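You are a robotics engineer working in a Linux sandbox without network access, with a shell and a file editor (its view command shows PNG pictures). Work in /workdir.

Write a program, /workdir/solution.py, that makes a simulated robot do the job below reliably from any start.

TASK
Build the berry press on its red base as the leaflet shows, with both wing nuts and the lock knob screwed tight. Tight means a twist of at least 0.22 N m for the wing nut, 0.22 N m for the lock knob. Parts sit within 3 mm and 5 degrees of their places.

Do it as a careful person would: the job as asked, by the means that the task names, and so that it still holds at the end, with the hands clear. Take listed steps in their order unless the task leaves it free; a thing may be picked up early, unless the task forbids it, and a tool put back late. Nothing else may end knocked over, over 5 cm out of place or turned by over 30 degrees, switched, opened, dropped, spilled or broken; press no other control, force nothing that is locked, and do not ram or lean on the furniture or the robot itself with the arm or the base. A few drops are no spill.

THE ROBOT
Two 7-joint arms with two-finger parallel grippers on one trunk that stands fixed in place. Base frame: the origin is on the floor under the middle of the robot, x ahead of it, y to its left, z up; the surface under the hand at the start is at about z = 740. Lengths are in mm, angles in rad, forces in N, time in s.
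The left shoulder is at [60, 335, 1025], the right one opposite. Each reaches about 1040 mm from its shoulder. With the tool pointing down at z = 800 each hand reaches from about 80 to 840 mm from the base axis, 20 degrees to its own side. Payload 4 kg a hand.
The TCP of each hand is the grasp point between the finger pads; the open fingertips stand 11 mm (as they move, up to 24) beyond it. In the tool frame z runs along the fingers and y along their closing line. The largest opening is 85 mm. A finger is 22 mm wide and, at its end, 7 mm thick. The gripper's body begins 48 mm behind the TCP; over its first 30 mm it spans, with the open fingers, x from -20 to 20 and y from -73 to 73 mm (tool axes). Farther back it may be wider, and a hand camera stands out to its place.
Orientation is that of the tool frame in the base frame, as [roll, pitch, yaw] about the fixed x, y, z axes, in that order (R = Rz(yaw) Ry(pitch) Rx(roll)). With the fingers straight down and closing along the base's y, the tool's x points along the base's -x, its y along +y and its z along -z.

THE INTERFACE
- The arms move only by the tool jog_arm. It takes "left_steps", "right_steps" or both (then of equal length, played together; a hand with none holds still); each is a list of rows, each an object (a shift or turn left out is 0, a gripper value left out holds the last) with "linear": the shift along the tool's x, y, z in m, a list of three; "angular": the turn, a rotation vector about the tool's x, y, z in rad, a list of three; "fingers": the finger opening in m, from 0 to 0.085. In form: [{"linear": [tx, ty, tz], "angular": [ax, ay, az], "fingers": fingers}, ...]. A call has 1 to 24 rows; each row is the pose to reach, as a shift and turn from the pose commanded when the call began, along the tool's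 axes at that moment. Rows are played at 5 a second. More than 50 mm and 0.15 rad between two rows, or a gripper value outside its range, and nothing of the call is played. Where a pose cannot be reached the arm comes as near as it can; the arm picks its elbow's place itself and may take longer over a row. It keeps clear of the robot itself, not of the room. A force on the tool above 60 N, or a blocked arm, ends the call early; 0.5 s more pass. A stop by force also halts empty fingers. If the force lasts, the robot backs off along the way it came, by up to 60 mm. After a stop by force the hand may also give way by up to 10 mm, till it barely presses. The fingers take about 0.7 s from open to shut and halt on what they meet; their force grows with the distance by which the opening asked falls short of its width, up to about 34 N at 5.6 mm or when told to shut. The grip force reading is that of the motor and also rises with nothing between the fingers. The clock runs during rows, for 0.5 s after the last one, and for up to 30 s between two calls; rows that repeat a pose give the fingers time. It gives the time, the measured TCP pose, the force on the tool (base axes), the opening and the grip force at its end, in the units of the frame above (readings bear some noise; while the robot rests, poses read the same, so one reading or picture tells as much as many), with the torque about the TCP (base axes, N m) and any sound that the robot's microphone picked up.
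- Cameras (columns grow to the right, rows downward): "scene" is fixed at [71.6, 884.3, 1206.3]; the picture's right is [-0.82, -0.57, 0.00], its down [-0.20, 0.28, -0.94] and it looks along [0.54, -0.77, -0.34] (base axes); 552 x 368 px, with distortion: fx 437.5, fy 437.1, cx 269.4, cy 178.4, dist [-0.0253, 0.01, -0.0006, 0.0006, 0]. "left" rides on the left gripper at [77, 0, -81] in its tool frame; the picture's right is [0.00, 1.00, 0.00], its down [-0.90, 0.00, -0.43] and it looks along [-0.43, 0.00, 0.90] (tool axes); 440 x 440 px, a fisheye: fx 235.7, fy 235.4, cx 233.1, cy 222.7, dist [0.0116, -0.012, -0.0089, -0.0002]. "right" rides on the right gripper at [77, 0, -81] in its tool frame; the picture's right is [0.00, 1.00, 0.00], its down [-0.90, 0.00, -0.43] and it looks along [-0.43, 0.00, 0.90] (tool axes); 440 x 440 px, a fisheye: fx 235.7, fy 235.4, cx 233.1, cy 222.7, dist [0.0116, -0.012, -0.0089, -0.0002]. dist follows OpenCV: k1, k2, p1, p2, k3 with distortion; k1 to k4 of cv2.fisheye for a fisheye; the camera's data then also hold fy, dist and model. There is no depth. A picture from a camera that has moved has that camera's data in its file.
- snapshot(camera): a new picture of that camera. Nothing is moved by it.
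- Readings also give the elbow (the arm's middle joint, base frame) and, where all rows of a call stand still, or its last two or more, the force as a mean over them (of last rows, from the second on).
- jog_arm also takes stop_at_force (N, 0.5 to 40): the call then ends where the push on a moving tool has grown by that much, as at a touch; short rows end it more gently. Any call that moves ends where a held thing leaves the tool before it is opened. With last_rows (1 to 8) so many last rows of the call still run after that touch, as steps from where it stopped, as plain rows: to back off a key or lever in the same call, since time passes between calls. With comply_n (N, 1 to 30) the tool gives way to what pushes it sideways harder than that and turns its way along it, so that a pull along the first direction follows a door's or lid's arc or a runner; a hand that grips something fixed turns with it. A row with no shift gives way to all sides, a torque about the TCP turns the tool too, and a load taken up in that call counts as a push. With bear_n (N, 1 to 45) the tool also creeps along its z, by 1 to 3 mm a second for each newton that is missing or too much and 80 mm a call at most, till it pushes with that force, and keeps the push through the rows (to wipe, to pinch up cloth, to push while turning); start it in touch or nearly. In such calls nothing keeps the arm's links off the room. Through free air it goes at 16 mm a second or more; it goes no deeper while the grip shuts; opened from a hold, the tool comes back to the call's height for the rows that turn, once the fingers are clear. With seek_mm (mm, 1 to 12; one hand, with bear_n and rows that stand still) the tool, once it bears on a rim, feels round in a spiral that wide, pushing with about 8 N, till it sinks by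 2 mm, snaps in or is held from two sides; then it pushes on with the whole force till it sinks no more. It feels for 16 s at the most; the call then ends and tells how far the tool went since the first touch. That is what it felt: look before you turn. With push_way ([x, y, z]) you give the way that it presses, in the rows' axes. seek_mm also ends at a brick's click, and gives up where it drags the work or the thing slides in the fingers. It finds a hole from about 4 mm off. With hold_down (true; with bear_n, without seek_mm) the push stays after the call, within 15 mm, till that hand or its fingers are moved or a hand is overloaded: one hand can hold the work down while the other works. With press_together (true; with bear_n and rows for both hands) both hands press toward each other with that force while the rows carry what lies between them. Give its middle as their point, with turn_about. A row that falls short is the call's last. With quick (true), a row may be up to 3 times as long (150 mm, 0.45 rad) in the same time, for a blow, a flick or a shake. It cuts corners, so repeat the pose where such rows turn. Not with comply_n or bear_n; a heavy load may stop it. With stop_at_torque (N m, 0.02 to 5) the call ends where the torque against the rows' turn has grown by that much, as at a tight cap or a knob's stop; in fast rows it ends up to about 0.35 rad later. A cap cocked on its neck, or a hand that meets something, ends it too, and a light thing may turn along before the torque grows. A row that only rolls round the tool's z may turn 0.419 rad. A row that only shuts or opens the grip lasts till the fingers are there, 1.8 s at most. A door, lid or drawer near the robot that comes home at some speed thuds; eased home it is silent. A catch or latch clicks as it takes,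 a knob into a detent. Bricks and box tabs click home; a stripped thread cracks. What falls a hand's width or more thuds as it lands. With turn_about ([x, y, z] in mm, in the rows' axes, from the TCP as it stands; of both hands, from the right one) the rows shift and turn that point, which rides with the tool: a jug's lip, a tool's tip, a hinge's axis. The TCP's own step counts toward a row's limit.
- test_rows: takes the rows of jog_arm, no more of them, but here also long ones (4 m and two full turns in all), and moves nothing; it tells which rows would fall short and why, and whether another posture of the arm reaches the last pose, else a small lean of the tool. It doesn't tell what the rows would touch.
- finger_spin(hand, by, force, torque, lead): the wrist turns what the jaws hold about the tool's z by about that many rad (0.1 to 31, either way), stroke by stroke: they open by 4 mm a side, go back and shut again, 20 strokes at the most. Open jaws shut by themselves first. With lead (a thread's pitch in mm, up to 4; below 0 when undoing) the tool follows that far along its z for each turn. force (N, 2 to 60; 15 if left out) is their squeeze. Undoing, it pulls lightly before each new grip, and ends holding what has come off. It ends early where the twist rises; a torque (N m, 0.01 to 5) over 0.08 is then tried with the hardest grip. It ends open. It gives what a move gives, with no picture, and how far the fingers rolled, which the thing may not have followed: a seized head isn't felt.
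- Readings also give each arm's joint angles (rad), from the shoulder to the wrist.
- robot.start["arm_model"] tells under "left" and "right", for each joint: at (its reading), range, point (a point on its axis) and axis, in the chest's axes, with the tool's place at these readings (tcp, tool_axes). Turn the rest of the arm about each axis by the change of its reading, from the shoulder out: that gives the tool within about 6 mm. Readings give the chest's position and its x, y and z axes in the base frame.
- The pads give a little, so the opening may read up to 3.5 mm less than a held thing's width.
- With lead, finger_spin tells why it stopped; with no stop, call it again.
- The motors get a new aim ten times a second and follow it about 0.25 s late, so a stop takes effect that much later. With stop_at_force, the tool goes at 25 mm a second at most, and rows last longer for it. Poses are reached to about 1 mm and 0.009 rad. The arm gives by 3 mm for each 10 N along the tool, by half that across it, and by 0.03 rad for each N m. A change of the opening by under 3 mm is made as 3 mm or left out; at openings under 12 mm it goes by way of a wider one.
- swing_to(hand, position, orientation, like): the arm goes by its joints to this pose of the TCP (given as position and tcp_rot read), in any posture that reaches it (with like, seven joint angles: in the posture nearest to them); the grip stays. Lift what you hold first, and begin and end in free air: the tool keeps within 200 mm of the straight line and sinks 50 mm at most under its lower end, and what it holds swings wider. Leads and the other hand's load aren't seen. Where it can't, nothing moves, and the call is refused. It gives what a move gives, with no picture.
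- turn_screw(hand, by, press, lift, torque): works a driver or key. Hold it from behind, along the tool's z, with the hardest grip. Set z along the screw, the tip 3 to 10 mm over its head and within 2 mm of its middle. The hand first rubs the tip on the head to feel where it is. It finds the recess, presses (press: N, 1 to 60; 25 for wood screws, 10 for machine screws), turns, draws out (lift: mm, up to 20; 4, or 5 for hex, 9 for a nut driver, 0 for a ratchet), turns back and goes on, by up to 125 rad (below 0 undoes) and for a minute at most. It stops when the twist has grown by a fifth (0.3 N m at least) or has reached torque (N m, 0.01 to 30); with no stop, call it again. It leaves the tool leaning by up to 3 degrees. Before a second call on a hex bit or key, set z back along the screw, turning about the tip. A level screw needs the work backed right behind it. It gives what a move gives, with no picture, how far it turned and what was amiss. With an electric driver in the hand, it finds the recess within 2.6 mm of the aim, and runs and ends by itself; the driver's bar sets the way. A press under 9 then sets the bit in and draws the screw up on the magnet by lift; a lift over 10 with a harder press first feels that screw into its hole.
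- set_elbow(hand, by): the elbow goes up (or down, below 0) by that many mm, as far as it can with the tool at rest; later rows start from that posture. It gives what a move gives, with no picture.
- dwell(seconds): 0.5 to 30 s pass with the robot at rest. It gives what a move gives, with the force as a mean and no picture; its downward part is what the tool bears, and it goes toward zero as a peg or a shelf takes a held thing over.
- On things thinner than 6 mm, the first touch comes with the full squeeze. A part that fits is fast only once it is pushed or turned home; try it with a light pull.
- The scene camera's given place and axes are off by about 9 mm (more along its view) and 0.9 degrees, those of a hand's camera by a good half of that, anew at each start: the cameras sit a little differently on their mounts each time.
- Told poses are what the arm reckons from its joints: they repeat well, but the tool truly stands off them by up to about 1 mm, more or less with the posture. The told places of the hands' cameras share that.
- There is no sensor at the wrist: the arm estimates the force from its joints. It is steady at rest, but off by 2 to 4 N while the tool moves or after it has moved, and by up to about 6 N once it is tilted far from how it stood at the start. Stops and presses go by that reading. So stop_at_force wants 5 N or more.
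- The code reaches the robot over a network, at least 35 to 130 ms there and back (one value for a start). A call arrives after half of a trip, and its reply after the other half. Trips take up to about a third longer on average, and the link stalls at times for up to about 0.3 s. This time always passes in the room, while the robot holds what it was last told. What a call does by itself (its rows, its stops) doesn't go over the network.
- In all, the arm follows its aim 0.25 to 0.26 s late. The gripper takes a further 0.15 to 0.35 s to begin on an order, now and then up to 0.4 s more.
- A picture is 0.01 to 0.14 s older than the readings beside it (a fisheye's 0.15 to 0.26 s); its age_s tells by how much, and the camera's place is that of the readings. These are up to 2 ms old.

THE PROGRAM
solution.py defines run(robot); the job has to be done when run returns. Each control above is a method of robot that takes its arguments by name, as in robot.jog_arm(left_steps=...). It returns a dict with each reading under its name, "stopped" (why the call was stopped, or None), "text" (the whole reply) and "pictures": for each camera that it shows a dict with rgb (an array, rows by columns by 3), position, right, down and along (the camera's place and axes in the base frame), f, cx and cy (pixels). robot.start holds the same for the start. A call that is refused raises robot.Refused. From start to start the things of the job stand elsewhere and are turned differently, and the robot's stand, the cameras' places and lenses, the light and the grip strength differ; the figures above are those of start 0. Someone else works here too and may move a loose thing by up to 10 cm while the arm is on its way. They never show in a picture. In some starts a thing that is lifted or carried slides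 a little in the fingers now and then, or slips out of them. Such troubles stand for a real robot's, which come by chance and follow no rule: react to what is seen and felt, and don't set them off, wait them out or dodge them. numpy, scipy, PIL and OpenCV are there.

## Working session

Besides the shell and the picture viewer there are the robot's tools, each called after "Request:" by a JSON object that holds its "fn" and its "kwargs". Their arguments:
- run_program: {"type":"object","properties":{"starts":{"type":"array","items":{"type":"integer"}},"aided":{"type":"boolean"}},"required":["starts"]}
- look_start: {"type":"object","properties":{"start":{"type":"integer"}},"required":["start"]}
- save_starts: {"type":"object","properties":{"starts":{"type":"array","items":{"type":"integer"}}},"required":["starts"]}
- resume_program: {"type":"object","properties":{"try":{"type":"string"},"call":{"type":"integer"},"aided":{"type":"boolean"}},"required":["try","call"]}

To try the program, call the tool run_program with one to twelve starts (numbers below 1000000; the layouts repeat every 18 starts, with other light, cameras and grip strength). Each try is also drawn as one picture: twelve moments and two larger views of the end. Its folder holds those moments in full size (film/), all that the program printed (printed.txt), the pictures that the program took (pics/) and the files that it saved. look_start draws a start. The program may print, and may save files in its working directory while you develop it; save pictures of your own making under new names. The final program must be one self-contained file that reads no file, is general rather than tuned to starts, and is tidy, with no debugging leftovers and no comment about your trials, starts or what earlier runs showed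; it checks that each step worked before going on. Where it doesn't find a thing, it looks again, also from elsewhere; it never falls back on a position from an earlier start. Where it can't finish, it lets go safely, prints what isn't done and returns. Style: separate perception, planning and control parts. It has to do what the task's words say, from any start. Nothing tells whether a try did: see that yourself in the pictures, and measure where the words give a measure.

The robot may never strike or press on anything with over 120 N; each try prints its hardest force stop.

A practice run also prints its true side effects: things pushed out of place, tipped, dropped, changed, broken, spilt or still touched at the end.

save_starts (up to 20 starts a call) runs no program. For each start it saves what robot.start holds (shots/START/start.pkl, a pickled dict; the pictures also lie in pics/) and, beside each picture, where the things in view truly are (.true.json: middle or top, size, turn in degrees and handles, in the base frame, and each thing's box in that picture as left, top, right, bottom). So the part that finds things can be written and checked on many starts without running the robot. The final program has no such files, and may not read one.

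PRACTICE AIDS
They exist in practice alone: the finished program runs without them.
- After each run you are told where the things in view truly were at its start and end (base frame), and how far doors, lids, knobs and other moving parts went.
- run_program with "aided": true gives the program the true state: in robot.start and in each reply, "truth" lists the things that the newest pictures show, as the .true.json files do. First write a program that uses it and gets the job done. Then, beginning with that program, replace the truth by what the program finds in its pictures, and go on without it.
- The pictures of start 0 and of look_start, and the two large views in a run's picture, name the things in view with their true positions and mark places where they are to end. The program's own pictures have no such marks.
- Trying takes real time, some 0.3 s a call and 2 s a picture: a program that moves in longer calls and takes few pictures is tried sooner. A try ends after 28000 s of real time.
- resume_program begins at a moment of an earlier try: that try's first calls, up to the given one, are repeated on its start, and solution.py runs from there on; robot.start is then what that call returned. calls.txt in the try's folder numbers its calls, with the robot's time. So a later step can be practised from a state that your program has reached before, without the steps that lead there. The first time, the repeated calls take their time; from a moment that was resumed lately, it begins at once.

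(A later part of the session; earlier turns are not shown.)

```bash
cd /workdir; cat src/e_control.py
```

```text
# ======================================================================================
# Control: the arms, their travel through the room, and looking around
# ======================================================================================

class Mishap(Exception):
    """A step went wrong; it can be tried again."""


class Load:
    """A thing in a hand: its pose in the tool frame, the width that is held and the opening that frees it."""

    def __init__(self, kind, held, width, opening):
        self.kind, self.held, self.width, self.opening = kind, held, width, opening

    @property
    def grasp(self):
        return Grasps([inverse(self.held)], [self.width], [self.opening], [0.0])


class Arm:
    """One arm: its readings, its camera, and what it holds. Moves start from the measured pose."""

    def __init__(self, robot, side):
        self.robot, self.side, self.chain = robot, side, Chain(robot.start, side)
        self.mount, self.gain = CAMERA, np.ones(3)
        self.load, self.parked = None, False
        self.read(robot.start)

    def read(self, reply):
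        def reading(name):
            return np.array(reply[f'{self.side}_{name}'], float)

        self.pose = pose(reading('position'), Rotation.from_euler('xyz', reading('tcp_rot')).as_matrix())
        self.posture, self.width = reading('joint angles'), float(reading('gripper_width'))
        self.force, self.moment = reading('contact_force'), reading('moment')
        self.stopped = reply.get('stopped')

    @property
    def load_points(self):
        if not self.load:
            return np.zeros((0, 3))
        skin = self.load.kind.skin
        return carry(self.load.held, skin[::len(skin) // 200 + 1])

    @property
    def carried(self):
        return Thing(self.load.kind, self.pose @ self.load.held)

    @property
    def holds(self):
        return bool(self.load) and self.width > 0.4 * self.load.width

    def jog(self, moves, fingers=None, **options):
        """One call of rows, given as poses in the tool frame; tells whether it ran to its end."""
        rows = [{'linear': (T[:3, 3] / 1000).tolist(), 'angular': turn_between(np.eye(4), T).tolist()} for T in moves]
        for row in rows if fingers is not None else ():
            row['fingers'] = float(min(fingers, 85)) / 1000
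        try:
            self.read(self.robot.jog_arm(**{f'{self.side}_steps': rows}, **options))
        except self.robot.Refused as refusal:
            raise Mishap(f'the move was refused ({refusal})') from None
        return not self.stopped

    def play(self, path, fingers=None, **options):
        """Jog through the poses; tells whether the hand got to the last one."""
        for part in np.array_split(path, (len(path) + 23) // 24) if len(path) else ():
            if not self.jog(inverse(self.pose) @ part, fingers, **options):
                return False
            if norm((self.pose - part[-1])[:3, 3]) > 6.5:
                return False
        return True

    def go(self, goal, step=STEP, **options):
        return self.play(stepped([self.pose, goal], step, TURN), **options)

    def roll(self, angle, step=ROLL, **options):
        """Turn the hand about its fingers' axis."""
        angles = np.linspace(0, angle, int(abs(angle) / step) + 2)[1:]
        return self.jog([pose(turn=Z * a) for a in angles], **options)

    def grip(self, width):
        for _ in range(3):
            before = self.width
            self.jog([np.eye(4)] * 2, width)
            if abs(self.width - width) < 2 or abs(self.width - before) < 1:
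                break

    def seek(self, radius):
        """Press the load down and feel round for the hole that it belongs in."""
        self.jog([np.eye(4)] * 3, bear_n=8, seek_mm=radius, push_way=(-Z @ self.pose[:3, :3]).tolist())

    def swing(self, goal, posture):
        R = goal[:3, :3]
        angles = [np.arctan2(R[2, 1], R[2, 2]), np.arctan2(-R[2, 0], np.hypot(R[0, 0], R[1, 0])), np.arctan2(R[1, 0], R[0, 0])]
        try:
            self.read(self.robot.swing_to(hand=self.side, position=goal[:3, 3].tolist(), orientation=[float(a) for a in angles],
                                          like=posture.tolist()))
        except self.robot.Refused as refusal:
            raise Mishap(f'the arm cannot swing there ({refusal})') from None
        return not self.stopped

    def rest(self, seconds=0.5):
        self.read(self.robot.dwell(seconds=seconds))

    def picture(self):
        self.rest()
        return self.robot.snapshot(camera=self.side)['pictures'][self.side]

    def view_of(self, picture, tool, width):
        view = View(picture, camera_pose(picture, tool, self.mount), [(round(width), tool)])
        view.gain = self.gain
        return view

    def look(self):
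        return self.view_of(self.picture(), self.pose, self.width)


class Crew:
    """Both arms; one works while the other is parked."""

    def __init__(self, robot):
        self.arms = [Arm(robot, side) for side in SIDES]
        self.room = Room(guess_table(robot.start['pictures'].values()), self.arms)

    def travel(self, arm, goal, posture, onward=(), fingers=None):
        for other in self.arms:
            if other is not arm:
                self.park(other)
        arm.parked = False
        self.follow(arm, goal, posture, onward, fingers)

    def follow(self, arm, goal, posture, onward=(), fingers=None):
        width = round(max(arm.width, fingers or 0))
        route = self.room.route(arm, goal, posture, onward, width)
        path = self.room.way_to_the_open(arm, width) if route is None else None
        if path is not None and arm.play(path):
            route = self.room.route(arm, goal, posture, onward, width)
        if route is None or not (arm.play(route[0], fingers) and all(arm.swing(*stop) for stop in route[1])):
            if not arm.load or route is None or arm.holds:
                self.room.failures.append(onward[0] if len(onward) else goal)
            raise Mishap('no free route' if route is None else f'halted on the way ({arm.stopped})')
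        if fingers is not None and abs(arm.width - fingers) > 2:
            arm.grip(fingers)

    def park(self, arm):
        if not arm.parked:
            self.follow(arm, *self.room.homes[arm])
            arm.parked = True


class Lookout:
    """Takes the hands' cameras where they are needed and keeps the room's things up to date."""

    STATIONS = [(-190, 450), (60, 450), (60, 225), (-190, 225), (-190, 0), (60, 0),
                (60, -225), (-190, -225), (-190, -430), (60, -430)]

    def __init__(self, crew):
        self.crew, self.room, self.arms = crew, crew.room, crew.arms
        self.fixed, self.doubted = [], []

    @property
    def missing(self):
        present = [thing.kind for thing in self.room.things] + [arm.load.kind for arm in self.arms if arm.load]
        return {kind: count - present.count(kind) for kind, count in STOCK.items() if count > present.count(kind)}

    def visit(self, way):
        """Go to a vantage and take a picture there; nothing if that fails."""
        if way is None:
            return []
        try:
            self.crew.travel(way.arm, way.tool, way.posture, fingers=85)
        except Mishap:
            return []
        return [(way.arm, way.arm.picture(), way.arm.pose)]

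    def tour(self, stations):
        """Pictures from over the stations; each arm takes those that are nearer to it."""
        eyes = carry(self.room.table.pose, stations)
        nearest = np.argmin([norm(eyes - arm.chain.shoulder) for arm in self.arms], axis=0)
        shots = []
        for k, arm in enumerate(self.arms):
            for eye in eyes[nearest == k]:
                shots += self.visit(self.room.overhead([arm], eye))
        return shots

    def views_of(self, shots):
        views = [arm.view_of(picture, tool, 85) for arm, picture, tool in shots]
        for view in views:
            view.balance(self.room.table.pose)
        return views

    def first_survey(self):
        """Find the cameras' places on the hands, the table, and all that is on it."""
        room = self.room
        room.floor = TABLE_Z + 235
        shots = self.tour([(*station, 365) for station in self.STATIONS])
        for arm in self.arms[::-1]:
            middle = np.clip(carry(inverse(room.table.pose), arm.chain.shoulder + 450 * X)[:2], [-200, -300], [-100, 300])
            for shift in lattice([-50, 50], [0, -110, 110], [380]):
                if sum(shot[0] is arm for shot in shots) < 7:
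                    shots += self.visit(room.overhead([arm], carry(room.table.pose, np.r_[middle, 0] + shift)))
            arm.mount = calibrate_mount([picture for owner, picture, _ in shots if owner is arm])
        room.floor = TABLE_Z
        room.table.fit(self.views_of(shots), [20, 20, 0.01, 1e-4, 1e-4, 0.05], widths=(8, 6, 4, 3, 2, 1))
        views = self.views_of(shots)
        for arm in self.arms:
            arm.gain = np.median([view.gain for view, shot in zip(views, shots) if shot[0] is arm], axis=0)
        room.things = [find_leaflet(views, room.table)]
        self.search_table(views)
        self.search_hiders(set(self.missing) - {REST})
        for bar in [thing for thing in room.things if thing.kind is CROSSBAR and REST in self.missing]:
            room.things.append(Thing(REST, aimed(np.r_[bar.middle[:2], TABLE_Z], Z, bar.pose[:3, 0])))

    def search_table(self, views):
        self.search(views, self.room.table.pose @ pose([-70, 0, 0]), TABLE_HALF + [-45, 25], 3.0)

    def search(self, views, window, half, cell):
        """Check the loose things in a window against new views, then look there for what is missing."""
        room = self.room
        for thing in room.without(*self.fixed):
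            if thing.kind in PARTS and (abs(carry(inverse(window), thing.middle)[:2]) < half).all():
                fresh = best_fit(thing.kind, thing.pose, views, room.without(thing))
                room.things = room.without(thing) + [fresh] * int(fresh.score > 0.42)
        phantoms = [thing for thing in self.doubted if sum(norm(thing.middle - other.middle) < 12 for other in self.doubted) > 1]
        room.things += find_things(views, window, half, cell, self.missing, room.table, room.things + phantoms)
        for thing in room.without(*self.fixed):
            settle(thing, room.without(thing))

    def around(self, target, distance, count, skip=()):
        """Views of a spot from several sides."""
        shots, eyes = [], []
        for _ in range(count):
            way = self.room.viewpoint(self.arms, target, distance, eyes, skip)
            eyes += [way.eye] if way else []
            shots += self.visit(way)
        return self.views_of(shots)

    def search_near(self, spot):
        spot = np.r_[spot[:2], TABLE_Z]
        views = self.around(spot, 320, 3)
        if views:
            self.search(views, pose(spot), np.array([150, 150]), 2.0)

    def search_everywhere(self, kind):
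        """Look for a missing thing: all over the table, then closely round the things that may hide it."""
        self.search_table(self.views_of(self.tour([(x + 30, y - 20, 380) for x, y in self.STATIONS])))
        self.search_hiders({kind})

    def search_hiders(self, kinds):
        for kind in (BASE, RACK, HOOP, CROSSBAR, SLEEVE, PLUNGER):
            for hider in [thing for thing in self.room.without(*self.fixed) if thing.kind is kind and kinds & set(self.missing)]:
                self.search_near(hider.middle)
```

```bash
cd /workdir; cat src/f_job.py
```

```text
# ======================================================================================
# Control: taking parts up, putting them in, and screwing them tight
# ======================================================================================

NUT_TWIST, KNOB_TWIST = 0.4, 0.24
LEAST_TURNS, MOST_TURNS = 4.5, 10


class Stuck(Exception):
    """The job cannot go on."""


class Fitter:
    """The hands' skills. Each checks its outcome and raises Mishap where that is not as it should be."""

    def __init__(self, robot):
        self.crew = Crew(robot)
        self.room, self.arms = self.crew.room, self.crew.arms
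        self.lookout = Lookout(self.crew)
        self.fitted = self.lookout.fixed
        self.tight, self.lost_at = [], None

    def the(self, kind):
        return next((thing for thing in self.room.things if thing.kind is kind), None)

    def free_seats(self, kind):
        """The free seats for a kind of part, and a cost that has the far ones filled first."""
        seats = seats_of(kind, self.the(SEATS[kind].on))
        taken = [thing.pose[:3, 3] for thing in self.fitted if thing.kind is kind]
        seats = np.array([seat for seat in seats if all(norm(seat[:2, 3] - at[:2]) > 20 for at in taken)])
        return seats, (norm(seats[:, :2, 3]).max() - norm(seats[:, :2, 3])) / 200

    def lose(self, thing):
        self.room.things = self.room.without(thing)
        self.lost_at = thing.middle

    def confirm(self, arm, thing):
        """Fit a thing anew from where the hand is; tells how it has to be moved to match."""
        fresh = refit(thing, [arm.look()], self.room.without(thing))
        if fresh.score < 0.4:
            self.lose(thing)
            self.lookout.doubted.append(thing)
            raise Mishap(f'the {thing.kind.name} is not where it was')
        change = fresh.pose @ inverse(thing.pose)
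        thing.pose, thing.views = fresh.pose, fresh.views
        return change

    def approach(self, way, closed):
        """Bring the fingers round or behind a thing, as it is seen from close by."""
        arm, thing = way.arm, way.thing
        end = shifted(way.tool, way.slide)
        self.crew.travel(arm, backed(way.tool, STAND_OFF), way.posture, [way.tool, end, shifted(end, LIFT * Z)], way.opening)
        change = self.confirm(arm, thing)
        tool = shifted(way.tool, carry(change, thing.middle) - thing.middle) if thing.kind.round or not closed else change @ way.tool
        if self.room.hand_gap(np.array([tool, tool]), [way.width, way.opening], [thing]).min() < -0.5:
            raise Mishap(f'the {thing.kind.name} needs another grasp')
        arm.go(backed(tool, 45))
        arm.go(backed(tool, 6), stop_at_force=12) and arm.go(tool, 3, stop_at_force=12)
        self.lose(thing)
        if norm((arm.pose - tool)[:3, 3]) > 3:
            self.room.failures.append(way.tool)
            raise Mishap(f'something is in the way at the {thing.kind.name}')
        return tool

    def shove(self, way):
        """Push a thing along the table, and find it again."""
        arm = way.arm
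        self.approach(way, False)
        self.room.shoved_from.append(way.thing.middle)
        arm.go(shifted(arm.pose, way.slide), 10, stop_at_force=14)
        arm.go(shifted(arm.pose, 6 * Z - 6 * unit(way.slide)), 8)
        self.room.failures.append(way.tool)
        self.lost_at = carry(way.end, way.thing.kind.middle)
        self.recover()

    def fetch(self, pick):
        """Take a thing up and see how it lies in the hand."""
        arm, thing = pick.arm, pick.thing
        level = laid_level(thing)[1] < 0.5
        self.approach(pick, True)
        arm.grip(0)
        if abs(arm.width - pick.width) > 3.5:
            self.room.failures.append(pick.tool)
            arm.grip(pick.opening)
            raise Mishap(f'the grasp of the {thing.kind.name} failed')
        arm.load = Load(thing.kind, inverse(pick.tool) @ pick.body, pick.width, pick.opening)
        free = shifted(arm.pose, pick.slide + 3 * Z)
        path = stepped([arm.pose, shifted(arm.pose, 3 * Z), free, shifted(free, 12 * Z)], 5, TURN)
        if not (arm.play(path, stop_at_force=25) and arm.go(shifted(free, LIFT * Z), 25)):
            arm.rest(1)
            if arm.holds:
                self.room.failures.append(pick.tool)
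                arm.grip(pick.opening)
                arm.load = None
            raise Mishap(f'the {thing.kind.name} did not come up')
        self.check_load(arm, arm.look(), 1.2 if level else 2.5)
        self.lost_at = None

    def check_load(self, arm, view, doubt=0.4):
        """Measure how the held thing lies in the hand."""
        load = arm.load
        if not arm.holds:
            raise Mishap(f'the {load.kind.name} has slipped out')
        pinch = carry(arm.pose, Z * (fingertip(load.width) - 7))
        thing = fit_in_hand(load.kind, arm.carried.pose, arm.pose, pinch, view, self.room.things, doubt)
        if thing.support > 0.3:
            load.held = inverse(arm.pose) @ thing.pose

    def release(self, arm):
        """Let go, and draw the hand back; gives the thing as it was left."""
        thing, opening = arm.carried, arm.load.opening
        arm.load = None
        arm.grip(opening)
        self.room.things.append(thing)
        arm.go(backed(arm.pose, 24), 8, stop_at_force=15)
        arm.go(backed(arm.pose, STAND_OFF - 24))
        return thing

    def set_down(self, arm):
        """Put the held thing on a free spot of the table."""
        load = arm.load
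        for drop in (0, 5, 15):
            places, costs, rise = self.room.spots(load.kind, self.the(BASE).middle, drop)
            ways = self.room.ways(load.kind, places, costs, load.grasp, rise, [arm])
            if ways:
                break
        else:
            raise Mishap(f'there is no place for the {load.kind.name}')
        way = ways[0]
        self.crew.travel(arm, shifted(way.tool, 25 * Z), way.posture, [way.tool, backed(way.tool, STAND_OFF)])
        self.check_load(arm, arm.look())
        tool = way.body @ inverse(load.held)
        arm.go(shifted(tool, 8 * Z), 15, stop_at_force=9) and arm.go(shifted(tool, -0.3 * Z), 1.5, stop_at_force=6)
        thing = self.release(arm)
        thing.pose = laid_level(Thing(thing.kind, way.body))[0]
        self.confirm(arm, thing)
        return thing

    def measure_press(self, arm, view, kind):
        """Fit anew the part of the press that this kind of part goes on; gives its pose as this arm now has it."""
        carrier = self.the(SEATS[kind].on)
        others = self.room.without(carrier) + ([arm.carried] if arm.load else [])
        fresh = fit_standing(carrier.kind, carrier.pose, [view], others)
        if fresh.support < 0.35 and not self.fitted:
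            self.set_down(arm)
            self.lose(carrier)
            raise Mishap('the base is not where it was')
        if fresh.support < 0.3:
            return carrier.pose
        level = aimed(np.r_[fresh.pose[:2, 3], carrier.pose[2, 3]], Z, fresh.pose[:3, 0])
        change = level @ inverse(carrier.pose)
        for thing in [self.the(BASE), *self.fitted]:
            thing.pose = change @ thing.pose
        return fresh.pose

    def deliver(self, arm):
        """Bring the held part to a seat and put it in; tells whether there was a way to."""
        load, kind = arm.load, arm.load.kind
        seat, carrier = SEATS[kind], self.the(SEATS[kind].on)
        places, costs, rise = seat.places(*self.free_seats(kind))
        ways = self.room.ways(kind, places, costs, load.grasp, rise, [arm])
        if not ways:
            return False
        way = ways[0]
        release = way.body[2, 3] - carrier.pose[2, 3] - seat.height
        home = inverse(carrier.pose) @ shifted(way.body, -Z * release)
        hover = shifted(way.tool, Z * (seat.clear - release))
        self.crew.travel(arm, hover, way.posture, [way.tool, backed(way.tool, STAND_OFF)])
        if seat.clear > seat.entry + HOVER:
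            self.check_load(arm, arm.look())
            arm.go(shifted(carrier.pose @ home, Z * (seat.entry + HOVER)) @ inverse(load.held), stop_at_force=9)
        if not any(self.insert(arm, home, release, radius) for radius in (4, 6, 8)):
            self.room.failures.append(way.tool)
            raise Mishap(f'the {kind.name} does not go in')
        thing = self.release(arm)
        thing.pose = carrier.pose @ home
        self.check_seated(arm, thing)
        self.fitted.append(thing)
        return True

    def insert(self, arm, home, release, radius):
        """One try at lowering the load into its seat, feeling round so far; it is lifted out again if that fails."""
        load, seat = arm.load, SEATS[arm.load.kind]
        view = arm.look()
        self.check_load(arm, view)
        goal = self.measure_press(arm, view, load.kind) @ home

        def tool_at(height):
            return shifted(goal, Z * height) @ inverse(load.held)

        def height():
            return (arm.carried.pose - goal)[2, 3]

        arm.go(tool_at(seat.entry + 7), 8)
        if arm.go(tool_at(max(seat.entry - 6, release)), 2, stop_at_force=10) and height() > release + 1:
            arm.go(tool_at(release), 4, stop_at_force=10)
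        if height() > release + 1.5 and arm.holds:
            arm.seek(radius)
        self.check_load(arm, arm.look())
        foot = carry(arm.carried.pose, load.kind.corners)
        foot = foot[foot[:, 2] < foot[:, 2].min() + 3.5].mean(0)
        if height() < release + 2 and (load.kind is not STAVE or norm((foot - goal[:3, 3])[:2]) < 6):
            return True
        arm.go(shifted(arm.pose, Z * (seat.entry + HOVER - height())), 10)
        return False

    def check_seated(self, arm, thing):
        """See that a part sits where it should, from more sides if the first look leaves a doubt."""
        views, others = [arm.look()], self.room.without(thing)
        for more in (2, 0):
            fresh = fit_on_seat(thing.kind, thing.pose, views, others)
            if fresh.support > 0.42 and misfit(thing.kind, fresh.pose, thing.pose) < 1:
                return fresh
            views += self.lookout.around(thing.middle, 230, more, [thing])
        if fresh.support > 0.42:
            thing.pose, thing.views = fresh.pose, views
        else:
            self.lose(thing)
        raise Mishap(f'the {thing.kind.name} is not seated')

    def find_on_thread(self, arm, thing, top, doubt):
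        """See how far a nut or knob is down from where it was put on. In doubt, it is lost if it does not show there."""
        views, others = [arm.look()], self.room.without(thing)
        for more in (2 * doubt, 0):
            fresh = fit_on_thread(thing.kind, top, TWISTS[thing.kind].sink, views, others)
            if fresh.score > 0.45 and norm((fresh.pose - top)[:2, 3]) < 3.5:
                thing.pose = aimed(np.r_[top[:2, 3], fresh.pose[2, 3]], Z, fresh.pose[:3, 0])
                return (top - thing.pose)[2, 3]
            views += self.lookout.around(thing.middle, 200, more, [thing])
        if doubt:
            self.fitted.remove(thing)
            self.lose(thing)
            raise Mishap(f'the {thing.kind.name} is not on its stud')
        return 0

    def screw(self, thing):
        """Screw a nut or knob down its stud till it is tight, and see that it is down."""
        kind, twist, seat = thing.kind, TWISTS[thing.kind], SEATS[thing.kind]
        carrier = self.the(seat.on)
        top = inverse(carrier.pose) @ min(seats_of(kind, carrier), key=lambda T: norm((T - thing.pose)[:3, 3]))
        centre = top[:3, 3] + Z * (twist.centre - twist.sink)
        way = self.room.best_twist(thing, carry(carrier.pose, centre), twist)
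        if way is None:
            self.room.failures.clear()
            raise Mishap(f'the {kind.name} is out of reach')
        arm, place = way.arm, inverse(carrier.pose) @ way.tool
        onward = twist.rehearsal(way.tool, carry(carrier.pose, centre))[:-1]
        self.crew.travel(arm, backed(way.tool, 45), way.posture, onward, twist.opening)
        view = arm.look()
        there = self.measure_press(arm, view, kind)
        if twist.fork:
            wings = fit_on_thread(kind, there @ top, twist.sink, [view], self.room.without(thing)).pose[:3, 0]
            turns = self.fork_down(arm, there @ place, wings, twist)
        else:
            turns = self.roll_down(arm, there @ place, carry(there, centre), twist)
        arm.go(backed(arm.pose, 45 + (arm.pose - there @ place)[:3, 3] @ arm.pose[:3, 2]), 15)
        doubt = turns < LEAST_TURNS
        down = self.find_on_thread(arm, thing, carrier.pose @ top, doubt)
        if not turns or doubt and down < twist.sink / 2:
            self.room.failures.append(way.tool)
            raise Mishap(f'the {kind.name} is not screwed home')
        self.tight.append(thing)

    @staticmethod
    def fork_down(arm, tool, wings, twist):
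        """Run a wing nut down with the open fingers as a fork, half a turn a stroke; gives the turns till it was tight, else 0.
        Its twist is the torque that goes when the fingers back off."""
        window, play = twist.window, 0.72

        def angle():
            return turn_between(tool, arm.pose) @ tool[:3, 2]

        wings = np.arctan2(wings @ tool[:3, 1], wings @ tool[:3, 0])
        for turns in np.arange(0.25, MOST_TURNS, 0.5):
            start = (wings + window + 0.05) % np.pi - window - 0.05
            down = tool @ pose(turn=Z * start)
            arm.roll(start - angle())
            arm.go(backed(down, 36))
            if not arm.go(down, 10, stop_at_force=12):
                break
            firm, reached = 0, window
            for _ in range(8):
                if angle() > window - 0.04 or arm.roll(window - angle(), 0.17, stop_at_torque=0.36):
                    break
                arm.roll(0.14, 0.05, stop_at_torque=0.5)
                loaded, reached = arm.moment[2], angle()
                arm.roll(-0.2) or arm.roll(-0.15)
                firm = firm + 1 if loaded - arm.moment[2] > NUT_TWIST else 0
                if firm == 2:
                    return turns
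            wings = max(reached, angle()) - play
            arm.roll(-0.3) or arm.roll(-0.2)
            arm.go(backed(arm.pose, 36))
        return 0

    @staticmethod
    def roll_down(arm, tool, centre, twist):
        """Turn the knob down, stroke by stroke, till the pads slip on it; gives the turns till it was tight, else 0.
        Its twist is the torque that goes when the fingers open."""
        stroke = [twist.turned(tool, centre, angle) for angle in np.linspace(-twist.window, twist.window, 16)]
        felt, at = [], arm.go(tool, 10, stop_at_force=12) and arm.play(stroke[7::-1])
        for turns in np.arange(0.1, MOST_TURNS, twist.window / np.pi) if at else ():
            arm.grip(0)
            gripped = abs(arm.width - grasps_of(KNOB).widths[0]) < 3.5 and arm.play(stroke[1:], stop_at_torque=1.2)
            loaded = arm.moment[2]
            arm.grip(twist.opening)
            felt = felt[-2:] + [loaded - arm.moment[2]]
            if len(felt) == 3 and min(felt) > 0.6 * KNOB_TWIST and np.mean(felt) > KNOB_TWIST:
                return turns
            if not (gripped and arm.play(stepped([arm.pose, *stroke[-2::-1]], STEP, TURN))):
                break
        return 0

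    def recover(self):
        """Bring the hands into free air after a mishap, and look for what was lost."""
        for arm in self.arms:
            if arm.load:
                arm.rest(1)
            if arm.load and not arm.holds:
                self.lost_at, arm.load = arm.carried.middle, None
            if not arm.parked and not arm.load and self.lost_at is not None and arm.pose[2, 3] < TABLE_Z + 150:
                arm.go(backed(arm.pose, 20), 8, stop_at_force=20) and arm.go(backed(arm.pose, 45))
        if self.lost_at is not None and not any(arm.load for arm in self.arms):
            spot, self.lost_at = self.lost_at, None
            self.lookout.search_near(spot)


# ======================================================================================
# The job
# ======================================================================================

MOVES_PER_PART = 24


class Job(Fitter):
    """Builds the press part by part, in the leaflet's order."""

    def __init__(self, robot):
        super().__init__(robot)
        self.handy = []

    def wanting(self, kind):
        """How many parts of a kind are not yet in place, or not yet tight."""
        return STOCK[kind] - sum(thing.kind is kind for thing in (self.tight if kind in TWISTS else self.fitted))

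    def loose(self, *kinds):
        """The loose parts of some kinds, the most urgent first."""
        return sorted((thing for thing in self.room.without(*self.fitted) if thing.kind in kinds), key=self.urgency, reverse=True)

    def urgency(self, thing):
        """Parts near the base and parts on top of others are best taken first."""
        top = carry(thing.pose, thing.kind.corners)[:, 2].max() - TABLE_Z
        return 4 * ramp(norm((thing.middle - self.the(BASE).pose[:3, 3])[:2]), 230, 140) + ramp(top, 14, 60)

    def choose(self, kind):
        """The best pick of a part of this kind: straight to a seat if that can be done, else to a free spot."""
        seats, costs = self.free_seats(kind)
        targets = [SEATS[kind].places(seats, costs), self.room.spots(kind, self.the(BASE).middle)]
        best = None
        for thing in self.loose(kind):
            bonus = self.urgency(thing)
            for direct, places in zip((True, False), targets):
                if best is None or best.cost + bonus > (3 if direct else 4.5):
                    pick = self.room.best_pick(thing, *places)
                    if pick:
                        pick.direct = direct
                        pick.cost += -bonus if direct else 1.5 + 4 * (max((thing.pose @ twin)[2, 2] for twin in kind.twins) > 0.95) - min(places[1]) - bonus
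                        best = pick if best is None or pick.cost < best.cost else best
        return best

    def clear_ground(self):
        """Move a part that the growing press would hem in; tells whether there was one to move."""
        hemmed = []
        for thing in self.loose(*PARTS):
            if thing not in self.handy:
                (hemmed if self.room.hemmed_in(thing, self.the(BASE)) else self.handy).append(thing)
        for thing in hemmed:
            pick = self.room.best_pick(thing, *self.room.spots(thing.kind, self.the(BASE).middle))
            if pick:
                self.fetch(pick)
                self.handy.append(self.set_down(pick.arm))
                return True
        return self.shove_one(hemmed)

    def shove_one(self, things):
        """Push one of the things to a better place; tells whether that could be done."""
        shove = next(filter(None, map(self.room.best_shove, things)), None)
        if shove:
            self.shove(shove)
        return bool(shove)

    def take(self, kind):
        """Take up a part of this kind; where none can be taken, push one, or look for them anew."""
        pick = self.choose(kind)
        if pick and pick.cost < 2 * HOPELESS:
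            self.fetch(pick)
            if not pick.direct:
                self.set_down(pick.arm)
        elif not self.shove_one(self.loose(kind)):
            self.room.failures.clear()
            if kind in self.lookout.missing:
                self.lookout.search_everywhere(kind)
            for thing in self.loose(kind)[:1]:
                self.lookout.search_near(thing.middle)

    def advance(self, kind, clearing):
        """Make one move toward having a part of this kind in place."""
        arm = next((arm for arm in self.arms if arm.load), None)
        slack = [thing for thing in self.fitted if thing.kind in TWISTS and thing not in self.tight]
        if self.the(BASE) is None:
            self.lookout.search_everywhere(BASE)
        elif arm:
            if arm.load.kind is not kind or not self.deliver(arm):
                self.set_down(arm)
        elif slack:
            self.screw(slack[0])
        elif not (clearing and self.clear_ground()):
            self.take(kind)

    def fit(self, kind):
        """Put one more part of a kind in its place."""
        wanting = self.wanting(kind)
        for move in range(MOVES_PER_PART):
            try:
                self.advance(kind, clearing=len(self.fitted) < 2 and move < 8)
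            except Mishap:
                self.recover()
            if self.wanting(kind) < wanting:
                return
        raise Stuck(f'a {kind.name} could not be fitted')

    def build(self):
        self.lookout.first_survey()
        for kind in PARTS:
            while self.wanting(kind):
                self.fit(kind)

    def withdraw(self):
        """Put down what is still held, and bring the hands clear."""
        for arm in self.arms:
            for _ in range(4):
                try:
                    if arm.load:
                        self.set_down(arm)
                    self.crew.park(arm)
                except Mishap:
                    self.recover()


def run(robot):
    cv2.setNumThreads(1)
    job = Job(robot)
    try:
        job.build()
    except Stuck as reason:
        print(f'Stopped: {reason}. Not done:', ', '.join(f'{job.wanting(kind)} x {kind.name}' for kind in PARTS if job.wanting(kind)))
    job.withdraw()
```

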